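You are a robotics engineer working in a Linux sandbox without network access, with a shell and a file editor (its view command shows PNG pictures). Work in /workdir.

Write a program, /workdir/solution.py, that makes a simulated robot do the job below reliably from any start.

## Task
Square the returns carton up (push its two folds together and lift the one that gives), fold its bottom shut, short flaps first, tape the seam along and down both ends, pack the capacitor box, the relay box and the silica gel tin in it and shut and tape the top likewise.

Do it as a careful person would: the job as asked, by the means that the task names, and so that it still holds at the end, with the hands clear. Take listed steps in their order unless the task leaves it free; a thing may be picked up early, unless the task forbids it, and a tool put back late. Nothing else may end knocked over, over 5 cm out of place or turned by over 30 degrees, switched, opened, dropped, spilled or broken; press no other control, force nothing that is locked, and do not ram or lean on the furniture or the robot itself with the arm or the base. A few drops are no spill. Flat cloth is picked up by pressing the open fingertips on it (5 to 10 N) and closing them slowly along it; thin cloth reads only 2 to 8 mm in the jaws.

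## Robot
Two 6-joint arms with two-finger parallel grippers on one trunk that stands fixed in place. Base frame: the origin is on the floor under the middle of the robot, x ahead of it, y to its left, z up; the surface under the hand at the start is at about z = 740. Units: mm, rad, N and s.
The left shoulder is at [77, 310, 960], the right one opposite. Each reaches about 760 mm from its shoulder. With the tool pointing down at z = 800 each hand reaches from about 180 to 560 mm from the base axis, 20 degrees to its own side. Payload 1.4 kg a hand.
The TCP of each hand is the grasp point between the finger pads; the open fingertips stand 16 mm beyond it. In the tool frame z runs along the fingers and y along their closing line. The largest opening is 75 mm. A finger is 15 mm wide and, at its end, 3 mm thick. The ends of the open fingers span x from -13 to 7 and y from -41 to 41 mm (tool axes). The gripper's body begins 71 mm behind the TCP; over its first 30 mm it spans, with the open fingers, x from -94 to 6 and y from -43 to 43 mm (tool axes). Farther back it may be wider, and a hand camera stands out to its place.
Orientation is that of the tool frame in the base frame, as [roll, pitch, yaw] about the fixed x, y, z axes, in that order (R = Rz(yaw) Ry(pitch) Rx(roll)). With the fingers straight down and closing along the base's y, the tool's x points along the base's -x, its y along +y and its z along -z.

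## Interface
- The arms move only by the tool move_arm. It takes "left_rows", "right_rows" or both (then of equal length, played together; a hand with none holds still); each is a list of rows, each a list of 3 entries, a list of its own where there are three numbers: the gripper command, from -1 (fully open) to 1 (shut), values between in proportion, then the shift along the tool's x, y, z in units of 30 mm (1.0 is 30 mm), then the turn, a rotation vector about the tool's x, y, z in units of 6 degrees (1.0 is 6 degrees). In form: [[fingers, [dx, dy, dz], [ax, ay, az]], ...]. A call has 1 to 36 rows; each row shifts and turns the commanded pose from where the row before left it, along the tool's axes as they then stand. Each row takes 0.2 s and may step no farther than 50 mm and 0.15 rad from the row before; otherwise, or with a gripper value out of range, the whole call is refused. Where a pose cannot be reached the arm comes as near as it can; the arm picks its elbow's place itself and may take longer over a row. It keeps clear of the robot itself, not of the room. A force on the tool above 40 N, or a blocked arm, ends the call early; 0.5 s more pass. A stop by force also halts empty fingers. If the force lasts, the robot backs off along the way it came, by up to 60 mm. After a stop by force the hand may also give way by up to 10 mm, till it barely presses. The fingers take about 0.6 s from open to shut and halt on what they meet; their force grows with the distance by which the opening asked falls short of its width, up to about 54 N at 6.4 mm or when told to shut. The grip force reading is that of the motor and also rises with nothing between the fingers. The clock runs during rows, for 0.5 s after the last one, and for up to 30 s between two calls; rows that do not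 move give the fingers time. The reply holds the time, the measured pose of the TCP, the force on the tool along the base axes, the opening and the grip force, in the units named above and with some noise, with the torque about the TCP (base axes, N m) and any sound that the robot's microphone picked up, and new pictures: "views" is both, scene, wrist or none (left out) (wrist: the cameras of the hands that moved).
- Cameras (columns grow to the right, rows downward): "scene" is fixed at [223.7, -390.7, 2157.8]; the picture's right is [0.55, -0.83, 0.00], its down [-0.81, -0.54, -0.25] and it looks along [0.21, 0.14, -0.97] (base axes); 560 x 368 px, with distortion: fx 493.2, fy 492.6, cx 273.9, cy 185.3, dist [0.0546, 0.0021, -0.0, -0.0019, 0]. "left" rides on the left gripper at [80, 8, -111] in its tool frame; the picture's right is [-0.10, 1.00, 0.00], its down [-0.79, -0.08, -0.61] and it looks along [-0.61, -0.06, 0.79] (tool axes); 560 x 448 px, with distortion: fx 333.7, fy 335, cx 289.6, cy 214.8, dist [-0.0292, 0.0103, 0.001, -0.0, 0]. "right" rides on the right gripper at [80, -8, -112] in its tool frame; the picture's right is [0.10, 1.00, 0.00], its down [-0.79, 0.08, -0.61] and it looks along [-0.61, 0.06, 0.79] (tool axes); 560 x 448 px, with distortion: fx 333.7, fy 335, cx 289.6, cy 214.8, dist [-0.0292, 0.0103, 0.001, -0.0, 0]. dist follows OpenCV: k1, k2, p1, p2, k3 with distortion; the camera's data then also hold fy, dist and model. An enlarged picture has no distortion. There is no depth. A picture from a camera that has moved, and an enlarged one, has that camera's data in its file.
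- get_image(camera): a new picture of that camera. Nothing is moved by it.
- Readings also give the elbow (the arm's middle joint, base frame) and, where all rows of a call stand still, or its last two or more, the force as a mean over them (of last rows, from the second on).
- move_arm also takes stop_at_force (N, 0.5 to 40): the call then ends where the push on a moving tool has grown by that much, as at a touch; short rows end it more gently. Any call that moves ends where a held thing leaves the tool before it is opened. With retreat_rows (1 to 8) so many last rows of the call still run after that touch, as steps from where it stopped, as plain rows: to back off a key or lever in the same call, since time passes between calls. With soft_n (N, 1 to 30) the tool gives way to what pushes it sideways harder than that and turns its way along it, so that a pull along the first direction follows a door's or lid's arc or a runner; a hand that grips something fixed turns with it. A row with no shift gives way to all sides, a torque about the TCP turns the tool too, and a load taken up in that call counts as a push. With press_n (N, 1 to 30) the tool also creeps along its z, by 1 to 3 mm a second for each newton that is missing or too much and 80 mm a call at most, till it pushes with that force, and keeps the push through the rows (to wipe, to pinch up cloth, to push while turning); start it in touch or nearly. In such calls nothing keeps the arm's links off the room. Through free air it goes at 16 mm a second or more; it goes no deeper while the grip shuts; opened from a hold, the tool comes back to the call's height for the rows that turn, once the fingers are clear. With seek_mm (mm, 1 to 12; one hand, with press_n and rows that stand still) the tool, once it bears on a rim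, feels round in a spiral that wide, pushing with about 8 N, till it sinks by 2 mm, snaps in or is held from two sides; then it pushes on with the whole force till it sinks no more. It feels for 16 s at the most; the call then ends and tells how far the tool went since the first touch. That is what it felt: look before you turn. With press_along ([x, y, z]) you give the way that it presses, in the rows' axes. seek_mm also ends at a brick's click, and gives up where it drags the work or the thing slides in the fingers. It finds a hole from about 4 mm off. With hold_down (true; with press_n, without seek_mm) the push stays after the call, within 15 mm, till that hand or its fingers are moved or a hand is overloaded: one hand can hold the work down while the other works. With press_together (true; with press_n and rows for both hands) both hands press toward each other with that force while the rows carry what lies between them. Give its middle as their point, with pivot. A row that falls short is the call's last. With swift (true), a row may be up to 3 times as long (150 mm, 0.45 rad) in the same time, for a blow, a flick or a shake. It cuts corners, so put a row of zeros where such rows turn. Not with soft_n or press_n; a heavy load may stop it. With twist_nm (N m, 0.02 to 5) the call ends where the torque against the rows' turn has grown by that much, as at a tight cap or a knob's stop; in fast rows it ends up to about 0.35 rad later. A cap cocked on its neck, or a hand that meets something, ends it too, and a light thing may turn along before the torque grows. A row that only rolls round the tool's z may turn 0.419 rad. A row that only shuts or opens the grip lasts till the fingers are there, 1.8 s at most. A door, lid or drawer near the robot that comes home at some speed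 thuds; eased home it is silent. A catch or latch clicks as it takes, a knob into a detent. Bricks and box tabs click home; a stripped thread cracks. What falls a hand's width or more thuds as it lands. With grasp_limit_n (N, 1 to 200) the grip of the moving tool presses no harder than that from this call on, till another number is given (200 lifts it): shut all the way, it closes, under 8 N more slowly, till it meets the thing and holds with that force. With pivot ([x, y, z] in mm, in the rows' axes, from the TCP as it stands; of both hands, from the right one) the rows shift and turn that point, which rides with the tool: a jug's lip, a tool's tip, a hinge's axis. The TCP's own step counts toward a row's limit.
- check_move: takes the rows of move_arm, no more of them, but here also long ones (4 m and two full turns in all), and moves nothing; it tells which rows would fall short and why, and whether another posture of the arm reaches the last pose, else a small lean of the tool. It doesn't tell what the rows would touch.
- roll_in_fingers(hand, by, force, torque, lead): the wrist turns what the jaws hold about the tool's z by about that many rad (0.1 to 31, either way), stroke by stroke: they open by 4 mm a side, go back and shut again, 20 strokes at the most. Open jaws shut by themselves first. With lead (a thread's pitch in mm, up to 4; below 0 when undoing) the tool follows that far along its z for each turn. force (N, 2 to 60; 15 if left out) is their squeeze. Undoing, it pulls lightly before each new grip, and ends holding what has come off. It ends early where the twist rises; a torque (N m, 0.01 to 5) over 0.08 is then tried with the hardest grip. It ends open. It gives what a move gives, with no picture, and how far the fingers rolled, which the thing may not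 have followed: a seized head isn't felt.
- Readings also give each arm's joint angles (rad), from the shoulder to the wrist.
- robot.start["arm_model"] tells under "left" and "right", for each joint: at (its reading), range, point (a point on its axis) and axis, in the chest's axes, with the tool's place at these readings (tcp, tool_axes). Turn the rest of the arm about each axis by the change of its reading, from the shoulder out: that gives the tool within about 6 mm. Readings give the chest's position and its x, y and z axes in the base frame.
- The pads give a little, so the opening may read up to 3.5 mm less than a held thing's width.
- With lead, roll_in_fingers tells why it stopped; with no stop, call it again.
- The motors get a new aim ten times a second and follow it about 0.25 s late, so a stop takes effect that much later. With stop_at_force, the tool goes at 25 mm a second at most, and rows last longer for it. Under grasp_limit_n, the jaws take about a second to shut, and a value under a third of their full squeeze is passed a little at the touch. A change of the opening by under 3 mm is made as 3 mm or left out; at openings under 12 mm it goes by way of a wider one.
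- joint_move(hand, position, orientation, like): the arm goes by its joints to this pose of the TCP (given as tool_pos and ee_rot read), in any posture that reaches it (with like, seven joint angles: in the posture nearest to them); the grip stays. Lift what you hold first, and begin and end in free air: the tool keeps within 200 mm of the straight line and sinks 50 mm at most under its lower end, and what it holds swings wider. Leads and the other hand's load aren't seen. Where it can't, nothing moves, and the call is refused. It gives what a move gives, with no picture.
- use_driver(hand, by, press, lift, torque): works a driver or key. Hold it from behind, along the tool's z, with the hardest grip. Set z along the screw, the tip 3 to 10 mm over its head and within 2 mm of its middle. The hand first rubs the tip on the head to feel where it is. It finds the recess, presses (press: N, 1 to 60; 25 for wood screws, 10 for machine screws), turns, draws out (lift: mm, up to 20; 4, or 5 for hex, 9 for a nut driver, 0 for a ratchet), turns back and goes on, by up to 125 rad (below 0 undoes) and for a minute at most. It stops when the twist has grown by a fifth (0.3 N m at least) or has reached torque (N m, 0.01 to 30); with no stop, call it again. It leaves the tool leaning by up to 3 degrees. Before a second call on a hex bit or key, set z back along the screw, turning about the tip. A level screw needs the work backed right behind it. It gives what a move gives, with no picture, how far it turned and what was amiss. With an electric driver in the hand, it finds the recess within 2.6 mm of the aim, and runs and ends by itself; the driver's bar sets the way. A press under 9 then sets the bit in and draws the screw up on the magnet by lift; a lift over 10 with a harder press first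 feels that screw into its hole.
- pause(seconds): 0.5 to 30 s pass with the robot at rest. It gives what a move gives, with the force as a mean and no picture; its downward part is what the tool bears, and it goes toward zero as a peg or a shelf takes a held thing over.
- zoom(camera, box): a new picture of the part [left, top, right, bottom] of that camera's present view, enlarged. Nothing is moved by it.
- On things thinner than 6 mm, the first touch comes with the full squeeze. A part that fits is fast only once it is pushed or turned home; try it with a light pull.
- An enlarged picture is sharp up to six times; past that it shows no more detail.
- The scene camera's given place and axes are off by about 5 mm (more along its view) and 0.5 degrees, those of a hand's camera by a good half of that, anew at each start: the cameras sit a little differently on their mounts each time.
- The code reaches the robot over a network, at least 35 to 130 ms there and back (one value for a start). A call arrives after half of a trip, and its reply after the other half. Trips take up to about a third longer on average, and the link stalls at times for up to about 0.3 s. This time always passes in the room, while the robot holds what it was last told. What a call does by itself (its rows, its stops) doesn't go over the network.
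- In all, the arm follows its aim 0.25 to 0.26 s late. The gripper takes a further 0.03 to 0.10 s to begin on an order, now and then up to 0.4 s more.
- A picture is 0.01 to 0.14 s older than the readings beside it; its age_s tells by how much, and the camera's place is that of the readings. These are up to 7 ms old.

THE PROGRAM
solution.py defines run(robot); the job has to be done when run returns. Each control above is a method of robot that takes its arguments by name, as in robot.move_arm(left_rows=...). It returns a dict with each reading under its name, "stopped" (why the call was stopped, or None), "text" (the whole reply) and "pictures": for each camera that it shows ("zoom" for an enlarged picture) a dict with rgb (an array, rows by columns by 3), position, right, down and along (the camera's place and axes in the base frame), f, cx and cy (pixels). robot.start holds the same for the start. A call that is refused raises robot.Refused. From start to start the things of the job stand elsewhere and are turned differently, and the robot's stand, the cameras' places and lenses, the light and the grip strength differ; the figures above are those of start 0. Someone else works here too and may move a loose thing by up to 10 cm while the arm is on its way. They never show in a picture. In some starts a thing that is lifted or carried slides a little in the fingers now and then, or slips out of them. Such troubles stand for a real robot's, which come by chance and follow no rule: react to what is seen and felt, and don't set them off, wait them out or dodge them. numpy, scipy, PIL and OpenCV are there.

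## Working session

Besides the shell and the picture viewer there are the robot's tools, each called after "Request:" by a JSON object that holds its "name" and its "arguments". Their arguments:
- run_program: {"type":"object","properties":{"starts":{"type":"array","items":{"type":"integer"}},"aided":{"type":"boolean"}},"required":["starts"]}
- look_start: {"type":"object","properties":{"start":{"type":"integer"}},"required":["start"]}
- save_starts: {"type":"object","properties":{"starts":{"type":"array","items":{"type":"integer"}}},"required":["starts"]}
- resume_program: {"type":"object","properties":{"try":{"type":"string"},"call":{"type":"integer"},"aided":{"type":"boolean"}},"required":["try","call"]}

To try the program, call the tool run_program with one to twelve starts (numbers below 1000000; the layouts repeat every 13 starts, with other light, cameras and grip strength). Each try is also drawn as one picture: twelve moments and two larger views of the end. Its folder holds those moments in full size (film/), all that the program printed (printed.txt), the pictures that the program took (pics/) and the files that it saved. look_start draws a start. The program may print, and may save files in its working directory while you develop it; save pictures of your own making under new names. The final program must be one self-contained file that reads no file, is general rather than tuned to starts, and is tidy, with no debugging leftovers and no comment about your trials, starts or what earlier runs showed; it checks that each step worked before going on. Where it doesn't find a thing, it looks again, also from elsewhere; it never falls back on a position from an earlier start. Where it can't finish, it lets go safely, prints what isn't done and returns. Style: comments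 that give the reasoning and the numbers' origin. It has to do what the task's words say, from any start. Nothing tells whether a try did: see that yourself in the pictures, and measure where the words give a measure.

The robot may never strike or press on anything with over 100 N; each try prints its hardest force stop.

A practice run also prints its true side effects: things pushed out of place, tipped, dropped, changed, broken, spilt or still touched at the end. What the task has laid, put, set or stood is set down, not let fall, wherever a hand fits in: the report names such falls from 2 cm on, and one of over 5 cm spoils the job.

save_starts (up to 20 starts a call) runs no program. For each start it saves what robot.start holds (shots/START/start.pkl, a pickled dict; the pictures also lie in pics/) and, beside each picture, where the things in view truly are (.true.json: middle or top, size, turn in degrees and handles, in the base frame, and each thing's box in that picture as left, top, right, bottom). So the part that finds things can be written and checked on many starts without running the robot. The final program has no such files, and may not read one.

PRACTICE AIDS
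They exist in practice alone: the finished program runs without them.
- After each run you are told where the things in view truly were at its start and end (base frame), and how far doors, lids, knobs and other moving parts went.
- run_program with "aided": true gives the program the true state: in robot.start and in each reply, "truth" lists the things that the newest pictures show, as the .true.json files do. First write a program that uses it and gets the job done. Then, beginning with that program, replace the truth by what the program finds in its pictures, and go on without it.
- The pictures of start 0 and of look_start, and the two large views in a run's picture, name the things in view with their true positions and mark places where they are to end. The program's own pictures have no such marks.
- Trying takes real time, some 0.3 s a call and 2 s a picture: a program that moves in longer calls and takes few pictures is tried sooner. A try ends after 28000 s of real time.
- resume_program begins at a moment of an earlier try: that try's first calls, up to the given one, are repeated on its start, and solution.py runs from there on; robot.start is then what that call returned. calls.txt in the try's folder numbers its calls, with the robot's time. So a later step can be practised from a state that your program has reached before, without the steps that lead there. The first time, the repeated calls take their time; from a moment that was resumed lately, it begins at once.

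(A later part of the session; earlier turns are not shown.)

```bash
cd /workdir; cat src/b_motion.py src/c_things.py
```

```text
# ----------------------------------------------------------------------------- motion
class Trouble(Exception):
    """A step did not work out."""


class Arms:
    """Moves the two arms, and keeps track of the commanded poses that rows start from."""

    def __init__(self, robot):
        self.robot = robot
        self.reading = robot.start
        self.command = {h: self.pose(h) for h in HANDS}
        self.grip = {h: float(np.clip(1 - self.width(h) / 37.5, -1, 1)) for h in HANDS}
        self.load = {h: np.zeros((0, 4)) for h in HANDS}  # balls of what a hand carries
        self.sounds = []
        self.random = np.random.default_rng(0)

    def pose(self, hand):
        R = Rotation.from_euler("xyz", self.reading[hand + "_ee_rot"]).as_matrix()
        return vec(*self.reading[hand + "_tool_pos"]), R

    def point(self, hand, point=FINGERTIP):
        p, R = self.pose(hand)
        return p + R @ point

    def force(self, hand):
        return vec(*self.reading[hand + "_wrist_force"])

    def width(self, hand):
        return self.reading[hand + "_grip_width"]

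    def joints(self, hand):
        return inverse(hand, *self.command[hand])[0]

    def balls(self, hand, q=None, grip=None):
        tool = np.vstack([hand_balls(hand, self.grip[hand] if grip is None else grip), self.load[hand]])
        return arm_balls(hand, self.joints(hand) if q is None else q, tool)

    def play(self, paths, settle=1, **options):
        """Runs paths (hand: one pose a row) together. Returns whether they ran to their end."""
        count = max(len(path) for path in paths.values()) + settle
        paths = {h: list(path) + [path[-1]] * (count - len(path)) for h, path in paths.items()}
        for first in range(0, count, 36):
            rows = {}
            for hand, path in paths.items():
                rows[hand + "_rows"] = []
                for p, R in path[first:first + 36]:
                    p0, R0 = self.command[hand]
                    rows[hand + "_rows"].append([self.grip[hand], (R0.T @ (p - p0) / 30).tolist(),
                                                 (rotvec(R0.T @ R) / (6 * DEG)).tolist()])
                    self.command[hand] = p, R
            self.reading = self.robot.move_arm(**rows, **options)
            self.sounds += re.findall("rip|snap|thud", str(self.reading.get("heard")))
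            if self.reading["stopped"] or "out of reach" in self.reading["text"]:
                for hand in paths:
                    self.command[hand] = self.pose(hand)
                return False
        return True

    def move(self, *stations, step=20.0, swing=0.1, settle=1, **options):
        """Straight lines through stations ({hand: pose}); the hands reach each one together.
        step (mm) and swing (rad) are the most that a row of 0.2 s covers."""
        paths = {h: [self.command[h]] for h in stations[0]}
        for station in stations:
            legs = {h: (p - paths[h][-1][0], rotvec(paths[h][-1][1].T @ R)) for h, (p, R) in station.items()}
            n = int(max(max(np.linalg.norm(d) / step, np.linalg.norm(w) / swing) for d, w in legs.values())) + 1
            for hand, (d, w) in legs.items():
                p, R = paths[hand][-1]
                paths[hand] += [(p + d * i / n, R @ Rotation.from_rotvec(w * i / n).as_matrix())
                                for i in range(1, n + 1)]
        return self.play({h: path[1:] for h, path in paths.items()}, settle, **options)

    def wait(self, seconds):
        self.reading = self.robot.pause(seconds=seconds)

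    def shifted(self, hand, by):
        p, R = self.command[hand]
        return p + by, R

    def fingers(self, grips, rows=3, **options):
        self.grip.update(grips)
        self.play({h: [self.command[h]] for h in grips}, rows - 1, **options)

    def touch(self, hand, way, force=5.0):
        """Moves along the vector `way` until the push has grown by `force`. True at a touch."""
        return not self.move({hand: self.shifted(hand, way)}, step=4, stop_at_force=force)

    def room(self, hand, p, R, boxes, grip=None, other=None):
        """How comfortable poses are, in mm: the least of the clearance (the fingertips, which
        are to touch things, aside) and the reach margin, with 0.01 rad counted as 1 mm."""
        q, spare = inverse(hand, p, R)
        balls = self.balls(hand, q, grip)
        room = np.minimum(np.delete(box_gaps(balls, boxes + FIXED), FINGERTIP_BALLS, -1).min(-1), 100 * spare)
        return room if other is None else np.minimum(room, ball_gap(balls, other) - 10)

    def least_room(self, hand, poses, boxes, grip=None, other=None):
        p, R = (np.array(part) for part in zip(*poses))
        return self.room(hand, p, R, boxes, grip, other).min()

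    def route(self, hand, goal, boxes, margin):
        """Joint angles of a way to `goal` that keeps clear of the boxes and the other arm:
        direct if it can be, else by a two-tree random search, then shortened."""
        start, other = self.joints(hand), self.balls(OTHER[hand])

        def clearance(q):
            balls = self.balls(hand, q)
            return np.minimum(box_gaps(balls, boxes + FIXED).min(-1), ball_gap(balls, other) - 10)

        ends = [(forward(hand, q)[0], clearance(q) - 2) for q in (start, goal)]

        def free(a, b):
            q = np.linspace(a, b, 2 + int(np.abs(b - a).max() / 0.035))
            p = forward(hand, q)[0]
            # Near its ends the way may be as tight as those ends are.
            need = np.min([c + 0.2 * np.linalg.norm(p - e, axis=1) for e, c in ends], 0)
            return bool((clearance(q) >= np.minimum(need, margin)).all())

        trees = [[(start, None)], [(goal, None)]]
        way = [start, goal] if free(start, goal) else None
        for trial in range(1500):
            if way:
                break
            tree, far = trees[trial % 2], trees[1 - trial % 2]
            middle = start + (goal - start) * self.random.random()
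            aim = np.clip(middle + self.random.normal(size=6) * vec(0.3, 0.4, 0.5, 0.6, 0.5, 0.5) * (1 + trial / 500),
                          LOW + 0.1, HIGH - vec(0.1, 0.1, 0.5, 0.1, 0.2, 0.1))
            aim[2], aim[4] = max(aim[2], 0.45), max(aim[4], -1.33)
            near = min(tree, key=lambda node: np.abs(node[0] - aim).sum())
            aim = near[0] + (aim - near[0]) * min(1.0, self.random.uniform(0.1, 0.7) / np.abs(aim - near[0]).max())
            if not free(near[0], aim):
                continue
            tree.append((aim, near))
            meet = min(far, key=lambda node: np.abs(node[0] - aim).sum())
            if free(aim, meet[0]):
                halves = []
                for node in (tree[-1], meet):
                    halves.append([])
                    while node:
                        halves[-1].append(node[0])
                        node = node[1]
                way = (halves[0][::-1] + halves[1])[::-1 if trial % 2 else 1]
        if not way:
            raise Trouble("no clear way for the %s arm" % hand)
        for _ in range(30 if len(way) > 2 else 0):
            i, j = sorted(self.random.choice(len(way) - 1, 2, replace=False))
            a = way[i] + (way[i + 1] - way[i]) * self.random.random()
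            b = way[j] + (way[j + 1] - way[j]) * self.random.random()
            if free(a, b):
                way = way[:i + 1] + [a, b] + way[j + 1:]
        return way

    def travel(self, goals, boxes, grips=None, margin=22.0, step=42.0):
        """Takes hands through free air to their goal poses, one after the other, or together
        where their ways allow it. The grips change before the hands set off."""
        start, ways = dict(self.command), {}
        wait = 2 * any(self.grip[hand] != grip for hand, grip in (grips or {}).items())
        self.grip.update(grips or {})
        for hand, (p, R) in goals.items():
            q, spare = inverse(hand, p, R)
            if spare < 0:
                raise Trouble("a pose is out of the %s arm's reach" % hand)
            way = self.route(hand, q, boxes, margin)
            fine = np.vstack([np.linspace(a, b, 2 + int(np.abs(b - a).max() / 0.004)) for a, b in zip(way, way[1:])])
            ps, Rs = forward(hand, fine)[:2]
            length = np.maximum(np.linalg.norm(np.diff(ps, axis=0), axis=1) / step,
                                np.linalg.norm(rotvec(np.swapaxes(Rs[:-1], 1, 2) @ Rs[1:]), axis=1) / 0.125)
            length = np.r_[0, np.cumsum(length)]
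            marks = np.linspace(0, length[-1], 2 + int(length[-1]))[1:]
            ways[hand] = np.vstack([fine[[0] * wait], fine[np.searchsorted(length, marks[:-1])], q])
            self.command[hand] = p, R
        self.command = start
        count = max(len(q) for q in ways.values())
        both = [self.balls(h, q[np.minimum(np.arange(count), len(q) - 1)]) for h, q in ways.items()]
        together = len(both) == 2 and ball_gap(*both).min() > 40
        for group in [list(ways)] if together else [[h] for h in ways]:
            if not self.play({h: list(zip(*forward(h, ways[h])[:2])) for h in group}):
                raise Trouble("an arm was stopped on its way")


# ----------------------------------------------------------------------------- the things
NEAR, RIGHT, FAR, LEFT = range(4)  # the carton's sides, as seen from the robot at a yaw of 0
OPEN, SHUT = (0, 0, 0, 0), (90, 90, 90, 90)


def frame_of(y, z):
    return np.c_[np.cross(y, z), y, z]


def corners(centre, half, R):
    return centre + (np.array(list(itertools.product((-1, 1), repeat=3))) * half) @ R.T


class Carton:
    """The carton, resting on the table with the middle of its walls over (x, y). Its creases
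    are 240 and 170 mm apart, its walls 100 mm high, its flaps 85 mm long, its board 4 mm thick.
    At a yaw of 0 its long walls run from left to right (u). pitch: 0 lying with the end to be
    worked on toward the robot, 90 with that end up. skew: the angle between its walls, 2 when
    flat. flaps, under: how far the flaps of that end and of the other one are folded in."""

    def __init__(self, x, y, yaw, pitch=90.0, skew=90.0, flaps=OPEN, under=OPEN):
        self.state = dict(x=x, y=y, yaw=yaw, pitch=pitch, skew=skew, flaps=flaps, under=under)
        self.__dict__.update(self.state)
        self.u = turn(Z, yaw * DEG) @ -Y
        self.v = np.cross(Z, self.u)
        self.axes = turn(self.u, -pitch * DEG) @ np.c_[self.u, Z, -self.v]
        long, short = 120 * self.u, 85 * self.axes @ vec(np.cos(skew * DEG), np.sin(skew * DEG), 0)
        self.creases = np.array([-long - short, long - short, long + short, short - long])
        self.middle = vec(x, y, 0)
        self.middle[2] = TABLE_Z - self.outline()[..., 2].min()

    def but(self, **changes):
        return Carton(**{**self.state, **changes})

    def moved(self, **by):
        return self.but(**{name: self.state[name] + change for name, change in by.items()})

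    def at(self, u, v, height):
        return vec(self.x, self.y, TABLE_Z + height) + u * self.u + v * self.v

    def flap(self, side, angle=None, end=1):
        """The middle of a flap's hinge, half of that hinge as a vector, the direction from the
        hinge to the flap's free edge, and the normal in which the flap moves as it folds in."""
        a, b = self.creases[side], self.creases[(side + 1) % 4]
        angle = ((self.flaps if end > 0 else self.under)[side] if angle is None else angle) * DEG
        up, inward = end * self.axes[:, 2], np.cross(self.axes[:, 2], unit(b - a))
        # The short flaps hinge one thickness lower, so as to lie under the long ones.
        hinge = self.middle + (a + b) / 2 + (47 if side % 2 else 51) * up - 2 * inward
        return (hinge, (b - a) / 2, np.cos(angle) * up + np.sin(angle) * inward,
                np.cos(angle) * inward - np.sin(angle) * up)

    def boxes(self, without=None):
        """Walls and flaps as boxes; `without` leaves out that side's flap of the working end."""
        boxes = []
        for side in range(4):
            for end in (1, -1):
                hinge, half, out, normal = self.flap(side, end=end)
                size = (2 * np.linalg.norm(half), 4, 85)
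                if (side, end) != (without, 1):
                    boxes.append(box(hinge + 42.5 * out, size, frame_of(normal, out)))
            hinge, _, up, inward = self.flap(side, 0)
            boxes.append(box(hinge - up * ((hinge - self.middle) @ up), (size[0] + 8, 4, 100), frame_of(inward, up)))
        return boxes

    def outline(self):
        return np.array([corners(*b) for b in self.boxes()])

    def top(self):
        """The height of the long flaps' outer faces above the table, once they are shut."""
        return self.middle[2] - TABLE_Z + 53

    def pinch(self, side, angle, along, slant, flip=1, back=0.0):
        """The pose of jaws that hold a flap 64 mm from its hinge and `along` from its middle.
        The fingers point at the hinge, turned by `slant` within the flap's plane."""
        hinge, half, out, normal = self.flap(side, angle)
        z = -out * np.cos(slant * DEG) + unit(half) * np.sin(slant * DEG)
        return hinge + 64 * out + along * unit(half) - back * z, frame_of(flip * normal, z)


class Good:
    """One of the things to be packed, by the middle of its top face and its yaw."""
    SIZES = {"capacitor box": vec(110, 54, 42), "relay box": vec(100, 48, 36), "silica gel tin": vec(52, 52, 47)}

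    def __init__(self, name, top, yaw):
        self.name, self.top, self.yaw, self.size = name, top, yaw, self.SIZES[name]
        self.round = self.size[0] == self.size[1]

    def boxes(self):
        return [box(self.top - Z * self.size[2] / 2, self.size, turn(Z, self.yaw * DEG))]

    def rim(self):
        """Points round the top face, from its middle, and their outward normals, side by side."""
        if self.round:
            normals = turn(Z, np.arange(32) * np.pi / 16) @ X
            return normals * self.size[0] / 2, normals
        axes, along = turn(Z, self.yaw * DEG), np.linspace(-0.85, 0.85, 8)[:, None]
        sides = [(X, Y), (Y, -X), (-X, -Y), (-Y, X)]
        points = np.vstack([(normal + along * way) * self.size / 2 for normal, way in sides])
        return points @ axes.T, np.repeat([normal for normal, _ in sides], 8, 0) @ axes.T


class Gun:
    """The tape gun lying on its side. In its own frame x runs from the handle to the head and
    z is up; the sizes were measured in the pictures."""
    ROLLER = vec(138, -48, 0)
    HUB, HANDLE = vec(29, 0, 27), vec(-92, -17, 0)
    BALLS = vec([-135, -17, 0, 22], [-100, -17, 0, 20], [29, 0, 0, 62], [100, -15, 0, 30], [138, -44, 0, 27])

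    def __init__(self, x, y, yaw):
        self.x, self.y, self.yaw = x, y, yaw
        self.centre, self.axes = vec(x, y, TABLE_Z + 29), turn(Z, yaw * DEG)

    def boxes(self):
        parts = ((29, 0, 0), (115, 115, 58)), ((120, -30, 0), (70, 65, 58)), (self.HANDLE, (125, 24, 34))
        return [box(self.centre + self.axes @ middle, size, self.axes) for middle, size in parts]

    def outline(self):
        """Its red parts: the hub of the roll and the handle."""
        hub = self.HUB + 36 * turn(Z, np.arange(20) * np.pi / 10) @ X
        return [self.centre + hub @ self.axes.T, corners(*self.boxes()[2])]
```

```bash
cd /workdir; cat src/d_pictures.py dev/dbg.py dev/mock.py
```

```text
# ----------------------------------------------------------------------------- pictures
class View:
    """A picture, freed of distortion, with its camera."""

    def __init__(self, picture, cast=vec(0, 0, 0)):
        self.position = vec(*picture["position"])
        self.axes = np.c_[picture["right"], picture["down"], picture["along"]]
        self.K = vec([picture["f"], 0, picture["cx"]], [0, picture.get("fy", picture["f"]), picture["cy"]], [0, 0, 1])
        self.rgb = np.ascontiguousarray(picture["rgb"])
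        if "dist" in picture:
            self.rgb = cv2.undistort(self.rgb, self.K, vec(*picture["dist"]))
        self.size, self.cast = vec(*self.rgb.shape[1::-1]), cast.astype(np.float32)

    def pixels(self, points):
        p = (points - self.position) @ self.axes @ self.K.T
        return p[..., :2] / np.maximum(p[..., 2:], 1.0)

    def sees(self, points):
        p = self.pixels(points)
        return ((p >= 0) & (p <= self.size - 1)).all(-1)

    def on_level(self, pixels, z):
        """Where the rays through these pixels meet the level z."""
        rays = np.concatenate([pixels, np.ones_like(pixels[..., :1])], -1) @ np.linalg.inv(self.K).T @ self.axes.T
        return self.position + rays * (z - self.position[2]) / rays[..., 2:]

    def sample(self, image, points):
        p = self.pixels(points).astype(np.float32)
        return cv2.remap(image, p[..., 0], p[..., 1], cv2.INTER_LINEAR)

    def tones(self, blur=0.8):
        """log(red / green), log(blue / green), log(green). A colour cast only shifts these."""
        light = np.log(cv2.GaussianBlur(self.rgb.astype(np.float32), (0, 0), blur) + 4)
        return np.dstack([light[..., 0] - light[..., 1], light[..., 2] - light[..., 1], light[..., 1]]) - self.cast

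    def drawn(self, solids, balls=((), ())):
        """Where convex solids (given by their corners) and balls lie in the picture."""
        mask = np.zeros(self.rgb.shape[:2], np.uint8)
        for points in solids:
            hull = cv2.convexHull(np.int32(np.clip(self.pixels(points), -9000, 9000) * 16))
            cv2.fillConvexPoly(mask, hull, 1, shift=4)
        for centre, radius in zip(*balls):
            depth = (centre - self.position) @ self.axes[:, 2]
            if depth > 2 * radius:
                cv2.circle(mask, np.int32(self.pixels(centre)).tolist(), int((radius + 8) * self.K[0, 0] / depth), 1, -1)
        return mask


def grid(xs, ys, z=TABLE_Z):
    return np.stack(np.meshgrid(xs, ys, [z], indexing="ij"), -1)[:, :, 0]


def opened(mask, size):
    disc = cv2.getStructuringElement(cv2.MORPH_ELLIPSE, (size, size))
    return cv2.morphologyEx(mask.astype(np.uint8), cv2.MORPH_OPEN, disc) > 0


def blobs(mask, least):
    """The connected parts of a mask that have at least so many pixels, the largest first."""
    count, labels, stats, _ = cv2.connectedComponentsWithStats(mask.astype(np.uint8))
    areas = stats[:, cv2.CC_STAT_AREA]
    return [labels == i for i in np.argsort(-areas) if i and areas[i] >= least]


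# The table as far as the arms work on it, in cells of 4 mm.
CELL = 4.0
MAP = grid(np.arange(140, 820, CELL), np.arange(-800, 500, CELL))
# The tones of the carton's board in a picture whose greys are neutral.
CARD_TONE = vec(0.17, -0.40, 0.0)


def colour_cast(view):
    """What has to be taken from a camera's tones to make greys neutral. The carton is the only
    large tan thing on the table in front of the robot, so it serves as the reference."""
    places = grid(np.arange(200, 640, CELL), np.arange(-480, 150, CELL))
    tones = view.sample(view.tones(), places)[view.sees(places)]
    red, blue, light = tones.T
    card = (red - blue > 0.3) & (blue < -0.1) & (red > -0.15) & (red < 0.6) & (light > 4.4)
    if card.sum() < 500:
        raise Trouble("no carton in sight")
    for _ in range(3):
        card = (np.abs(tones - np.median(tones[card], 0)) < vec(0.1, 0.1, 0.4)).all(-1)
    return np.median(tones[card], 0) - CARD_TONE


def colours(view):
    """Masks of the green mat, the tan board, the gun's red and its orange tape."""
    red, blue, light = np.moveaxis(view.tones(), -1, 0)
    mat = (red < -0.09) & (blue < 0.03)
    scarlet = (red > 0.4) & (blue > -0.5 * red - 0.1)
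    orange = (red > 0.15) & (blue < -0.68) & (red < -0.62 * blue)
    card = (red > 0.01) & (blue < -0.2) & ~scarlet & ~orange
    return mat, card, scarlet, orange


def best_of(cost, steps, rounds=2):
    """The offsets, in the order of `steps`, that a simplex search finds to cost least."""
    best = np.zeros(len(steps))
    for scale in 0.3 ** np.arange(rounds):
        simplex = best + np.vstack([0 * best, scale * np.eye(len(steps))])
        best = minimize(lambda x: cost(x * steps), best, method="Nelder-Mead",
                        options=dict(initial_simplex=simplex, xatol=0.03, fatol=np.inf, maxfev=50 * len(steps))).x
    return best * steps


def fit_outline(view, votes, shape, steps):
    """Moves a shape (a function of offsets) until its outline covers the pixels that vote for it
    (+1) and spares those that vote against it (-1). Gives the shape, the votes it gathers, and
    the share of its area that is wrong."""
    def gathered(thing):
        return cv2.sumElems(cv2.bitwise_and(votes, votes, mask=view.drawn(thing.outline())))[0]

    thing = shape(best_of(lambda by: -gathered(shape(by)), steps))
    inside = view.drawn(thing.outline()) > 0
    near = cv2.dilate(inside.astype(np.uint8), np.ones((41, 41))) > 0
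    wrong = (inside & (votes < -0.5)).sum() + (near & ~inside & (votes > 0.5)).sum()
    return thing, gathered(thing), wrong / max((inside & (votes > 0.5)).sum(), 1)


def match_rim(view, guess, reach, cell, hidden):
    """Looks for a good's top face within `reach` of a guess: an edge all round, with the right
    colour just inside. Gives the best match and its score, from 0 to 1."""
    span = np.arange(-reach - 70, reach + 70, cell)
    places = guess.top + grid(span, span, 0)
    scale = view.K[0, 0] / np.linalg.norm(guess.top - view.position)
    tones = view.sample(view.tones(max(0.6, 0.5 * cell * scale)), places)
    seen = view.sees(places) & (view.sample(hidden, places) == 0)
    red, blue, light = np.moveaxis(tones, -1, 0)
    grey = np.clip(1.8 - np.hypot(red, blue) / 0.16, 0, 1)
    colour = {"relay box": np.clip((blue - red - 0.12) / 0.2, 0, 1), "silica gel tin": grey,
              "capacitor box": grey * np.clip((light - np.median(light[seen]) if seen.any() else 0) / 0.3, 0, 1)}
    colour = (colour[guess.name] * seen).astype(np.float32)
    slopes = np.stack(np.gradient(tones, axis=(0, 1)), -1) * seen[..., None, None]
    tensor = np.einsum("ijca,ijcb->ijab", slopes, slopes)[..., [0, 0, 1], [0, 1, 1]].astype(np.float32)

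    def edge(t, normals):
        nx, ny = normals[..., 0], normals[..., 1]
        across = t[..., 0] * nx * nx + 2 * t[..., 1] * nx * ny + t[..., 2] * ny * ny
        # Only slopes across the rim count, and strong ones no more than clear ones.
        return (across / (t[..., 0] + t[..., 2] + 0.04 ** 2)) ** 2

    def score(edges, inside):
        sides = edges.reshape(4, 8, *edges.shape[1:]).mean(1)
        return (0.7 * sides.mean(0) + 0.3 * sides.min(0)) * (0.25 + 0.75 * inside.mean(0))

    pad = int(70 / cell)

    def shifted(image, by):
        i, j = np.round(by[:2] / cell).astype(int) + pad
        return image[i:i + len(span) - 2 * pad, j:j + len(span) - 2 * pad]

    found = []
    for yaw in [0] if guess.round else range(0, 180, 5):
        points, normals = Good(guess.name, guess.top, yaw).rim()
        edges = {tuple(n): cv2.dilate(edge(tensor, n), np.ones((3, 3))) for n in np.unique(normals, axis=0)}
        scores = score(np.array([shifted(edges[tuple(n)], p) for p, n in zip(points, normals)]),
                       np.array([shifted(colour, p - 3 * n) for p, n in zip(points, normals)]))
        i, j = np.unravel_index(scores.argmax(), scores.shape)
        found.append((scores[i, j], yaw, places[i + pad, j + pad]))
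    _, yaw, top = max(found, key=lambda match: match[0])

    def at(image, points):
        on_level = view.position + (points - view.position) * (
            (guess.top[2] - view.position[2]) / (points[:, 2:] - view.position[2]))
        cells = ((on_level - places[0, 0]) / cell).astype(np.float32)
        return cv2.remap(image, cells[:, 1:2], cells[:, :1], cv2.INTER_LINEAR)[:, 0]

    def shape(by):
        # A top that is nearer to the camera than guessed looks larger.
        middle = top + vec(by[0], by[1], 0) + by[2] * unit(view.position - top)
        return Good(guess.name, middle, yaw + by[3])

    def cost(by):
        good = shape(by)
        points, normals = good.rim()
        return (by[2] / 150) ** 2 - score(edge(at(tensor, good.top + points), normals),
                                          at(colour, good.top + points - 3 * normals))

    by = best_of(cost, vec(cell, cell, 5, 3))
    return shape(by), -cost(by)


class Table:
    """Where the table's mat is bare, and what stands up behind the work."""

    def __init__(self, view, carton):
        red, blue, _ = np.moveaxis(view.sample(view.tones(1.5), MAP), -1, 0)
        mat = (red < -0.07) & (blue < 0.03) & view.sees(MAP)
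        mat |= box_gaps((MAP, 0), carton.boxes()) < 16
        # The near edge: the first row of the map that is mostly table.
        edge = np.argmax(mat.sum(1) > 0.6 * np.percentile(mat.sum(1), 80))
        taken = opened(~mat & view.sees(MAP), 7)
        taken[:edge] = False
        self.edge = MAP[edge, 0, 0]
        self.gaps = CELL * cv2.distanceTransform((~taken).astype(np.uint8), cv2.DIST_L2, 5)
        # What reaches in from behind (the leaflet on its stand) may be as tall as that, 280 mm.
        self.tall = []
        for part in blobs(taken & (MAP[..., 0] > 560) & (MAP[..., 1] > -700) & (MAP[..., 1] < 130), 300):
            if part[-3:].any():
                middle, size, angle = cv2.minAreaRect(MAP[part][:, :2].astype(np.float32))
                self.tall.append(box((*middle, TABLE_Z + 140), (*size, 280), turn(Z, angle * DEG)))

    def gap(self, points):
        """The distance from these places to the nearest that was not bare."""
        cells = np.round((points[..., :2] - MAP[0, 0, :2]) / CELL).astype(int)
        i, j = np.moveaxis(np.clip(cells, 0, np.array(self.gaps.shape) - 1), -1, 0)
        return self.gaps[i, j]
# development harness: loads the parts of the program and adds logging
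import sys,glob,pickle,os
for _f in sorted(glob.glob('/workdir/src/*.py')):
    exec(compile(open(_f).read(),_f,'exec'),globals())
np.set_printoptions(precision=1,suppress=True,linewidth=170)
from lib import project,ray as _ray,onz
_play=Arms.play
WORLD=[]
def _logged(s,paths,settle=1,**k):
    for h,v in paths.items():
        q,m=inverse(h,np.array([a for a,b in v]),np.array([b for a,b in v]))
        if m.min()<.02:print('WARN reach',h,round(m.min(),2),q[m.argmin()]/DEG)
        d=box_gaps(s.balls(h,q),FIXED+WORLD);d[:,[0,1,2,3,10,11,12,13]]=99
        if d.min()<0 and 'stop_at_force' not in k:print('WARN hits',h,round(d.min()),'ball',np.unravel_index(d.argmin(),d.shape)[1],'row',np.unravel_index(d.argmin(),d.shape)[0],'of',len(v))
    n=max(len(v) for v in paths.values())
    B=[s.balls(h,np.array([inverse(h,*paths[h][min(i,len(paths[h])-1)])[0] if h in paths else s.joints(h) for i in range(n)])) for h in HANDS]
    if ball_gap(*B).min()<3:print('WARN arms',round(ball_gap(*B).min()))
    ok=_play(s,paths,settle,**k)
    ex=[l for l in s.reading['text'].split('\n') if l and not l.startswith(('clock','left_','right_','chest')) and 'allow a turn' not in l and 'as was asked' not in l]
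    if ex:print('   |',*[e[:170] for e in ex])
    pickle.dump((dict(s.command),dict(s.grip),{k:v for k,v in s.reading.items() if k not in('pictures','truth')}),open('log.pkl','ab'))
    return ok
Arms.play=_logged
def quiet(): sys.stdout=open('out.txt','w',buffering=1)
def resumed(robot,run):
    a=Arms(robot);f=open(glob.glob(f'/workdir/runs/{run:03d}_*' if isinstance(run,int) else f'/workdir/runs/{run}')[0]+'/log.pkl','rb')
    try:
        while True:
            x=pickle.load(f);c,r=x[0],x[-1];g=x[1] if len(x)==3 else {h:1 for h in HANDS}
            if r['clock']<=robot.start['clock']+.3:a.command,a.grip=c,g
    except EOFError:pass
    return a
def one(a,tag,hs=HANDS):
    o=f"{tag} t={a.reading['clock']:.0f}"
    for h in hs:
        o+=f" | {h[0]} {np.round(a.point(h)).astype(int)} e={np.round(a.pose(h)[0]-a.command[h][0]).astype(int)} F={np.round(a.force(h)).astype(int)}"
        if .5<a.width(h)<74:o+=f" w={a.width(h)}"
    print(o)
def truth(a):
    t=a.robot.check_move(right_rows=[[a.grip['right'],[0,0,0],[0,0,0]]]).get('truth') or []
    return {x['name'].replace('returns carton','').strip() or 'carton':x for x in t}
def state(a,tag='',gun=False):
    t=truth(a);o=[]
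    for n,x in sorted(t.items()):
        if 'now' in x:
            if abs(x['now'])>=2 and n!='back wall' and not(n=='right wall' and 'left wall' in t):o.append(''.join(w[0] for w in n.replace('back','k').split()).upper()+f"={x['now']:.0f}")
        elif n=='carton' or gun and 'gun' in n:o.append(f"{n[-3:]}={np.array(x['centre']).astype(int)} y{x['yaw']:.0f} t{x['tilt']}")
        elif 'tape' in n and 'gun' not in n:o.append(str(x))
    print('   S',tag,*o);return t
_n=[0]
def save(a,p,name):
    _n[0]+=1;f=f'v{_n[0]:02d}_{name}';cv2.imwrite(f+'.png',p['rgb'][:,:,::-1]);pickle.dump((p,{k:v for k,v in a.reading.items() if k!='pictures'}),open(f+'.pkl','wb'))
def look(a,pt,size=400,name='s'):
    if not hasattr(a,'sc'):a.sc=a.robot.start['pictures'].get('scene') or a.robot.get_image(camera='scene')['pictures']['scene']
    c=a.sc;u=project(c,pt);w=size*c['f']/((pt-c['position'])@c['along'])/2;hh,ww=c['rgb'].shape[:2];w2=min(w*ww/hh,ww/2);w=min(w,hh/2)
    x=np.clip(u[0],w2,ww-w2);y=np.clip(u[1],w,hh-w)
    save(a,a.robot.zoom(camera='scene',box=[int(x-w2),int(y-w),int(x+w2),int(y+w)])['pictures']['zoom'],name)
def wrist(a,h,name='w'): save(a,a.robot.get_image(camera=h)['pictures'][h],name)
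def sleeve(O,M,th=90,bot=(0,0,0,0),top=(0,0,0,0)):
    import geo
    return [b[:3] for b in geo.carton(O,M,th,bot,top)]
def variant():
    # the n-th try since dev/var was emptied
    if os.getcwd()=='/tmp/mock':return int(os.environ.get('V',0))
    for k in range(99):
        try:os.mkdir(f'/workdir/dev/var/{k}');print('variant',k,os.getcwd());return k
        except FileExistsError:pass
MOCK=os.getcwd()=='/tmp/mock'
import sys,pickle,os,glob,importlib.util
sys.path.insert(0,'/workdir/dev')
import lib
from lib import *
class Mock:
    """kinematic stand-in: catches reach and collision warnings before a real try"""
    def __init__(s,start,run=None,clock=None):
        s.start=pickle.load(open(f'/workdir/shots/{start}/start.pkl','rb'))
        import json
        s.truth=json.load(open(f'/workdir/shots/{start}/pics/000_scene.true.json'))
        if isinstance(s.truth,dict):s.truth=s.truth['things']
        for t in s.truth:
            if t['name'].endswith('left wall'):t['now']=10
        if run:
            f=open(glob.glob(f'/workdir/runs/{run:03d}_*')[0]+'/log.pkl','rb')
            try:
                while True:
                    r=pickle.load(f)[-1]
                    if r['clock']<=clock+.3:s.start.update(r)
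            except EOFError:pass
        s.r={k:v for k,v in s.start.items() if k!='pictures'};s.r['text']='';s.r['stopped']=None
    def move_arm(s,**k):
        r=dict(s.r)
        for h in H:
            p=A(*r[h+'_tool_pos']);R=Ro.from_euler('xyz',r[h+'_ee_rot']).as_matrix()
            rows=k.get(h+'_rows',[])
            if 'stop_at_force' in k:rows=rows[:len(rows)//2]
            for g,d,a in rows:
                assert np.linalg.norm(d)*30<=50 and np.linalg.norm(a)*6*D<=.15,(d,a)
                p=p+R@A(*d)*30;R=R@Ro.from_rotvec(A(*a)*6*D).as_matrix()
            r[h+'_tool_pos']=p;r[h+'_ee_rot']=Ro.from_matrix(R).as_euler('xyz')
        r['clock']+=.5+.2*max(len(k.get(h+'_rows',[])) for h in H);s.r=r;return r
    def check_move(s,**k):return {'truth':s.truth,'text':''}
    def pause(s,**k):return s.r
    def get_image(s,camera):return {'pictures':{camera:s.start['pictures'][camera]}}
    def zoom(s,camera,box):return {'pictures':{'zoom':s.start['pictures'][camera]}}
    def joint_move(s,hand,position,orientation,**k):
        s.r=dict(s.r);s.r[hand+'_tool_pos']=position;s.r[hand+'_ee_rot']=orientation;return s.r
if __name__=='__main__':
    os.makedirs('/tmp/mock',exist_ok=True);os.chdir('/tmp/mock')
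    sp=importlib.util.spec_from_file_location('sol','/workdir/solution.py');m=importlib.util.module_from_spec(sp);sp.loader.exec_module(m)
    a=sys.argv[1:]
    try:m.run(Mock(int(a[0]),*([int(a[1]),float(a[2])] if len(a)>1 else [])))
    finally:
        sys.stdout=sys.__stdout__;L=open('out.txt').read().split('\n');last=''
        for l in L:
            if l.startswith(('WARN','COLL','!')):print(l.replace('np.float64','')[:120],'  after',last[:20])
            elif not l.startswith('   S'):last=l
        print('mock end',L[-3][:30] if len(L)>2 else '')
```

```bash
cd /workdir; cat dev/sq.py dev/up.py dev/gn.py
```

```text
from dbg import *
from st import frame,axes,tip,lw,flapR
def pop(a,sideR=-12,fs=(13,17,21,26,31)):
    C,yaw=frame(a);u,v,P=axes(C,yaw)
    RL=down(yaw,5,-33);RR=down(yaw,10,sideR);PT=vec(-3,5,6)
    flat=[box(P(85,0,7),(410,272,14),np.c_[u,v,Z])]
    a.travel({'left':tip('left',RL,P(-134,0,30)),'right':tip('right',RR,P(305,0,30))},flat,{'left':1,'right':1})
    z={}
    for h in HANDS:a.touch(h,-45*Z);z[h]=a.point(h)[2]-740
    print('z',z)
    L=lambda f:tip('left',RL,P(-123,0,z['left']+1),f*u-(4+.3*f)*Z)
    def Rr(z,f):
        d=unit(vec(410,z));return place('right',RR,PT,P(290,0,z),-f*(d[0]*u+d[1]*Z))
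    z0=z['right']+10
    a.move({'left':L(0),'right':Rr(z0,0)},{'left':L(4),'right':Rr(z0,7)},{'left':L(10),'right':Rr(z0,13)},step=5)
    for f,dz in zip(fs,(6,12,16,20,24)):
        a.move({'left':L(f*.8),'right':Rr(z0+dz,f)},step=4,settle=2);one(a,f);t=truth(a);print('  ',t['left wall']['now'],t['carton']['tilt'],t['carton']['centre'])
        if t['left wall']['now']>5.5:break
    else: raise SystemExit
    C,yaw=frame(a);u,v,P=axes(C,yaw)
    def arc(t,f):
        c=vec(117+167*np.cos(t*DEG),3+167*np.sin(t*DEG));d=unit(c-vec(-120,0));c=c+d*3
        return place('right',down(yaw,np.interp(t,(10,90),(10,32)),np.interp(t,(10,60),(sideR,-15))),PT,P(c[0],0,c[1]),-f*(d[0]*u+d[1]*Z))
    S=((8,f),(12,15),(20,9),(30,7),(45,5),(60,4),(75,3),(90,3),(120,3))
    for ts in(np.arange(9,21,1.5),range(22,60,3),range(61,92,3),range(94,104,3),range(106,116,3)):
        a.move(*[{'left':L(f*.7),'right':arc(t,f)} for t in ts for f in [np.interp(t,*zip(*S))]],step=12);one(a,f'arc{ts[-1]}');state(a)
        if 10!=lw(a)<8:raise SystemExit
    look(a,P(0,0,100),500)
    a.move({'right':a.shifted('right',40*Z)},step=5);state(a,'off');a.robot.pause(seconds=1);state(a,'off')
def standup(a,hd=20,sgn=-1,inc0=15,inc1=68,vend=45):
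    C,yaw=frame(a);u,v,P=axes(C,yaw);M=np.c_[u,v,Z];h='right';th=lw(a)
    if th==10:th=55
    W=sleeve(C,M,th);n=170*np.sin(th*DEG)+5;uu=170*np.cos(th*DEG);R=flapR(yaw,inc0,hd,sgn)
    a.travel({'left':(vec(330,330,930),down(0,20)),h:(P(uu,-166,n+12),R)},W,{h:-.3})
    a.move({h:(P(uu,-120,n+3),R)},step=10);one(a,'in',[h]);state(a)
    a.fingers({h:1},4,grasp_limit_n=25);one(a,'pinch',[h]);state(a)
    if not 1<a.width(h)<8 and not MOCK:raise SystemExit
    for ph in (12,24,36,48,58,68,78,87):
        z=256*np.sin(ph*DEG)+np.interp(ph,(0,30),(n,170))*np.cos(ph*DEG)
        vv=vend-170+170*np.sin(ph*DEG)-256*np.cos(ph*DEG) if ph>58 else np.interp(ph,(0,58),(-120,vend-161))
        a.move({h:(P(np.interp(ph,(0,50),(uu,uu*.6)),vv,z),flapR(yaw,np.interp(ph,(10,75),(inc0,inc1)),hd,sgn))},step=15);one(a,ph,[h]);state(a)
        
    a.fingers({h:0},4);state(a,'open')
    a.move({h:a.shifted(h,-40*a.command[h][1][:,2])});state(a,'off')
    look(a,P(0,0,150),500)
from dbg import *
from st import tip
class Up:
    """upright carton from the truth; end = which end is up"""
    def __init__(s,a,end='bottom',mock=(464,-45,-84)):
        t=truth(a);s.t=t
        if MOCK:s.O=vec(*mock[:2],740);s.yaw=mock[2]+90;s.th=90
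        else:
            c=t['carton'];s.yaw=c['yaw']+90
            s.th=t['left wall']['now'] if 'left wall' in t else t['right wall']['now'] if 'right wall' in t else 180-t['back wall']['now']
        s.u=turn(Z,s.yaw*DEG)@-Y;s.v=np.cross(Z,s.u)
        if not MOCK:s.O=vec(*c["centre"][:2],740)+87*(np.cos(s.th*DEG)*s.u+np.sin(s.th*DEG)*s.v)
    def P(s,a,b,c):return s.O+a*s.u+b*s.v+c*Z
    def boxes(s,flaps=(0,0,0,0),th=90):
        e=np.cos(th*DEG)*s.u+np.sin(th*DEG)*s.v
        return sleeve(s.O-83*e-2*s.v+136*Z,np.c_[s.u,-Z,s.v],th,flaps)
def cands(yaw,hds,leans=(10,20,30,40,50),sides=(0,),rolls=(0,)):
    return [down(yaw+hd,ln,sd,ro) for ro in rolls for ln in leans for sd in sides for hd in hds]
def nice(R,yaw=0):
    z=R[:,2];return f'z={np.round(z,2)} x={np.round(R[:,0],2)}'
def short(U,h,al,r=62,off=4):
    s=-SIDE[h];return U.P(s*(118-r*np.sin(al*DEG)+off*np.cos(al*DEG)),0,183+r*np.cos(al*DEG)+off*np.sin(al*DEG))
class Abort(SystemExit):pass
def shorts(a,U,d=17,hold=0,top=125,lean=28):
    W=U.boxes((0,0,0,0),U.th);R={h:down(U.yaw-90*SIDE[h],lean) for h in HANDS};T=vec(-10,0,14)
    def at(h,al,off=3):
        n=-SIDE[h]*U.u*np.cos(al*DEG)+Z*np.sin(al*DEG)
        return place(h,turn(n,-SIDE[h]*8*np.clip(1-al/90,0,1)*DEG)@R[h],T,short(U,h,al,66,off)-SIDE[h]*d*U.v)
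    a.travel({h:at(h,0,40) for h in HANDS},W,{h:-1 for h in HANDS})
    def go(als,step=6):
        ok=a.move(*[{h:at(h,al) for h in HANDS} for al in als],step=step);one(a,als[-1]);t=state(a)
        f=[t[n]['now'] for n in('left bottom flap','right bottom flap') if n in t]
        if not MOCK and(not ok or f and min(f)<als[-1]-35):look(a,U.P(0,0,180),400);raise Abort
    go([0]);go([8,15]);go([22,30]);go([40,50,60]);go([70,80,90]);look(a,U.P(0,0,180),400)
    go(range(95,top+1,10))
    return go
class At(Up):
    def __init__(s,x,y,yaw):s.O=vec(x,y,740);s.yaw=yaw;s.u=turn(Z,s.yaw*DEG)@-Y;s.v=np.cross(Z,s.u)
def longp(U,s,al,uu=0,r=64,off=3):
    """s=-1 near flap, +1 far flap"""
    return U.P(uu,s*(85-r*np.sin(al*DEG)+off*np.cos(al*DEG)),187+r*np.cos(al*DEG)+off*np.sin(al*DEG))
def longs(a,U,end='bottom'):
    G=-.5;half=18.75*(1-G)
    R={'right':down(U.yaw+80,52),'left':down(U.yaw-62,50)};S={'right':1,'left':-1};uu={'right':12,'left':-20}
    T={'right':FINGERTIP+vec(0,-half,0),'left':FINGERTIP}
    def at(h,al,off=2,f=0):
        n=S[h]*U.v*np.cos(al*DEG)+Z*np.sin(al*DEG)
        return place(h,R[h],T[h],longp(U,S[h],al,uu[h],64,off),-f*n)
    a.travel({h:at(h,0,22) for h in HANDS},U.boxes((0,70,0,70)),{'left':1,'right':G})
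    for l,r,f in((0,0,0),(8,8,3),(16,16,5),(28,28,6),(45,40,6),(70,45,6),(90,50,7),(90,70,7),(90,90,8)):
        ok=a.move({'left':at('left',l,2,f),'right':at('right',r,2,f)},step=6);one(a,(l,r));t=state(a)
        if not MOCK and(not ok or t[f'front {end} flap']['now']<l-30):look(a,U.P(0,0,180),400);raise Abort
    look(a,U.P(0,0,180),400)
    a.move({'left':a.shifted('left',30*Z-30*U.u)});one(a,'left off');state(a)
def pinchpose(U,s,al,lam=74,uu=103,r=64,back=0,dz=0,h='left',hz=187):
    f=-s*U.v*np.sin(al*DEG)+Z*np.cos(al*DEG);inb=SIDE[h]*U.u
    z=-f*np.cos(lam*DEG)+inb*np.sin(lam*DEG);x=-f*np.sin(lam*DEG)-inb*np.cos(lam*DEG)
    return U.P(0,s*87,hz+dz)-inb*uu+f*r-back*z,np.c_[x,np.cross(z,x),z]
def takeflap(a,U,s,flaps):
    a.travel({'left':pinchpose(U,s,0,back=60)},U.boxes(flaps),{'left':-.3})
    a.move({'left':pinchpose(U,s,0)},step=12);a.fingers({'left':1},4,grasp_limit_n=30);one(a,'pinched',['left']);state(a)
    if not MOCK and not 1<a.width('left')<8:look(a,U.P(0,0,180),400);raise Abort
def bend(a,U,s,als,dz=-4):
    a.move(*[{'left':pinchpose(U,s,al,dz=dz)} for al in als],step=12);one(a,f'bend{als[-1]}');return state(a)
def letgo(a,U,s,al):
    a.fingers({'left':.45},3);a.move({'left':pinchpose(U,s,al,back=60)},step=15);state(a,'let go')
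def ski(U,dz,vv=-38,out=0,hz=183):
    R=down(U.yaw+92,39,0,180);return U.P(out,vv,hz+dz)-R@vec(-53,0,-25),R
from up import *
ROLLER=vec(138,-48,0)
GB=vec([-135,-17,0,22],[-100,-17,0,20],[29,0,0,62],[100,-15,0,30],[138,-44,0,27])
def gunR(t,psi):
    gx=-(np.cos(psi*DEG)*Z+np.sin(psi*DEG)*t);gy=-(np.cos(psi*DEG)*t-np.sin(psi*DEG)*Z);return np.c_[gx,gy,np.cross(gx,gy)]
def grasp(gx,lam,flip):
    z=vec(np.sin(lam*DEG),0,-np.cos(lam*DEG));y=-Y if flip else Y;return vec(gx,-17,0),np.c_[np.cross(y,z),y,z]
def gunbox(G,yaw):
    M=turn(Z,yaw*DEG);return [box(G+M@vec(60,0,0),(190,125,58),M),box(G+M@vec(-90,-17,0),(130,24,40),M)]
def carry(a,g):a.load['right']=np.c_[(GB[:,:3]-g[0])@g[1],GB[:,3]]
def roofpose(U,z,uu=-95,f=0,lean=62):
    return tip('left',down(U.yaw-90,lean),U.P(uu,0,z),-f*Z) if f else tip('left',down(U.yaw-90,lean),U.P(uu,0,z))
def roof(a,U,hz=187):
    a.travel({'left':roofpose(U,hz+85)},U.boxes((47,88,47,88)),{'left':-1})
    a.move({'left':roofpose(U,hz+45)},{'left':roofpose(U,hz+20,f=6)},{'left':roofpose(U,hz+6,f=16)},step=6,settle=2);one(a,'roof',['left']);state(a)
def fetch(a,W,G=vec(496,-468,769),yaw=-12,y2=55):
    h='right';g=grasp(-55,0,0)
    def at(G,yaw,dz=0):M=turn(Z,yaw*DEG);return G+M@g[0]+dz*Z,M@g[1]
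    a.travel({h:at(G,yaw,70)},W+gunbox(G,yaw),{h:-.6})
    a.move({h:at(G,yaw,-2)},step=15);a.fingers({h:1},4,grasp_limit_n=200);one(a,'grip',[h])
    a.move({h:at(G,yaw,20)},*[{h:at(G,y,20)} for y in np.linspace(yaw,y2,6)],{h:at(G,y2,0)},step=10)
    a.fingers({h:-.6});a.move({h:at(G,y2,70)})
    t=truth(a).get('red tape gun');print(t)
    G=vec(*t['centre']) if t and not MOCK else G+vec(1,8,0)
    g=grasp(-60,0,1)
    a.travel({h:at(G,y2,70)},W+gunbox(G,y2))
    a.move({h:at(G,y2,-4)},step=15);a.fingers({h:1},4);one(a,'grip',[h])
    a.move({h:at(G,y2,50)},step=8);carry(a,g);state(a,gun=True)
    return g
def gunpose(g,U,uu,z,psi,F=0*X,vv=0):
    R=gunR(-U.u,psi)@g[1];pt=(ROLLER-g[0])@g[1]
    return place('right',R,pt,U.P(uu,vv,z),F)
def roller(a,g):return a.point('right',(ROLLER-g[0])@g[1])
def trueroller(a,U):
    t=truth(a).get('red tape gun');return t and {k:t[k] for k in t if k not in('name','size','box')}
class Roll:
    def __init__(s,a,U,g):s.a,s.U,s.g=a,U,g;s.off=np.zeros(3)
    def loc(s):d=roller(s.a,s.g)-s.U.O;return np.array([d@s.U.u,d@s.U.v,d[2]])
    def go(s,pts,tag,step=6,**k):
        a,U=s.a,s.U
        ok=a.move(*[{'right':gunpose(s.g,U,uu+s.off[0],z+s.off[2],psi,-fu*U.u-fz*Z,s.off[1])} for uu,z,psi,fu,fz in pts],step=step,settle=2,**k)
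        one(a,tag);print('    roller',s.loc());return state(a)
    def fix(s,uu,z,psi):
        s.go([(uu,z,psi,0,0)],'free');s.off+=vec(uu,0,z)-s.loc();s.go([(uu,z,psi,0,0)],'fixed')
def gunpose(g,U,uu,z,psi,F=0*X,vv=0):
    R=gunR(-U.u,psi)@g[1];pt=(ROLLER-g[0])@g[1];w=U.P(uu,vv,z);p=w-R@pt
    q=inverse('right',p,R)[0];pts,ax=forward('right',q)[2:]
    L=[(w,F),(p+R@((vec(15,-8,0)-g[0])@g[1]),4*Z),(p+R@vec(-44,0,-70),4*Z)]
    tq=sum(np.array([np.cross(a,(x-o)/1000)@f for a,o in zip(ax,pts)]) for x,f in L)
    return forward('right',q+tq/STIFFNESS)[:2]
```

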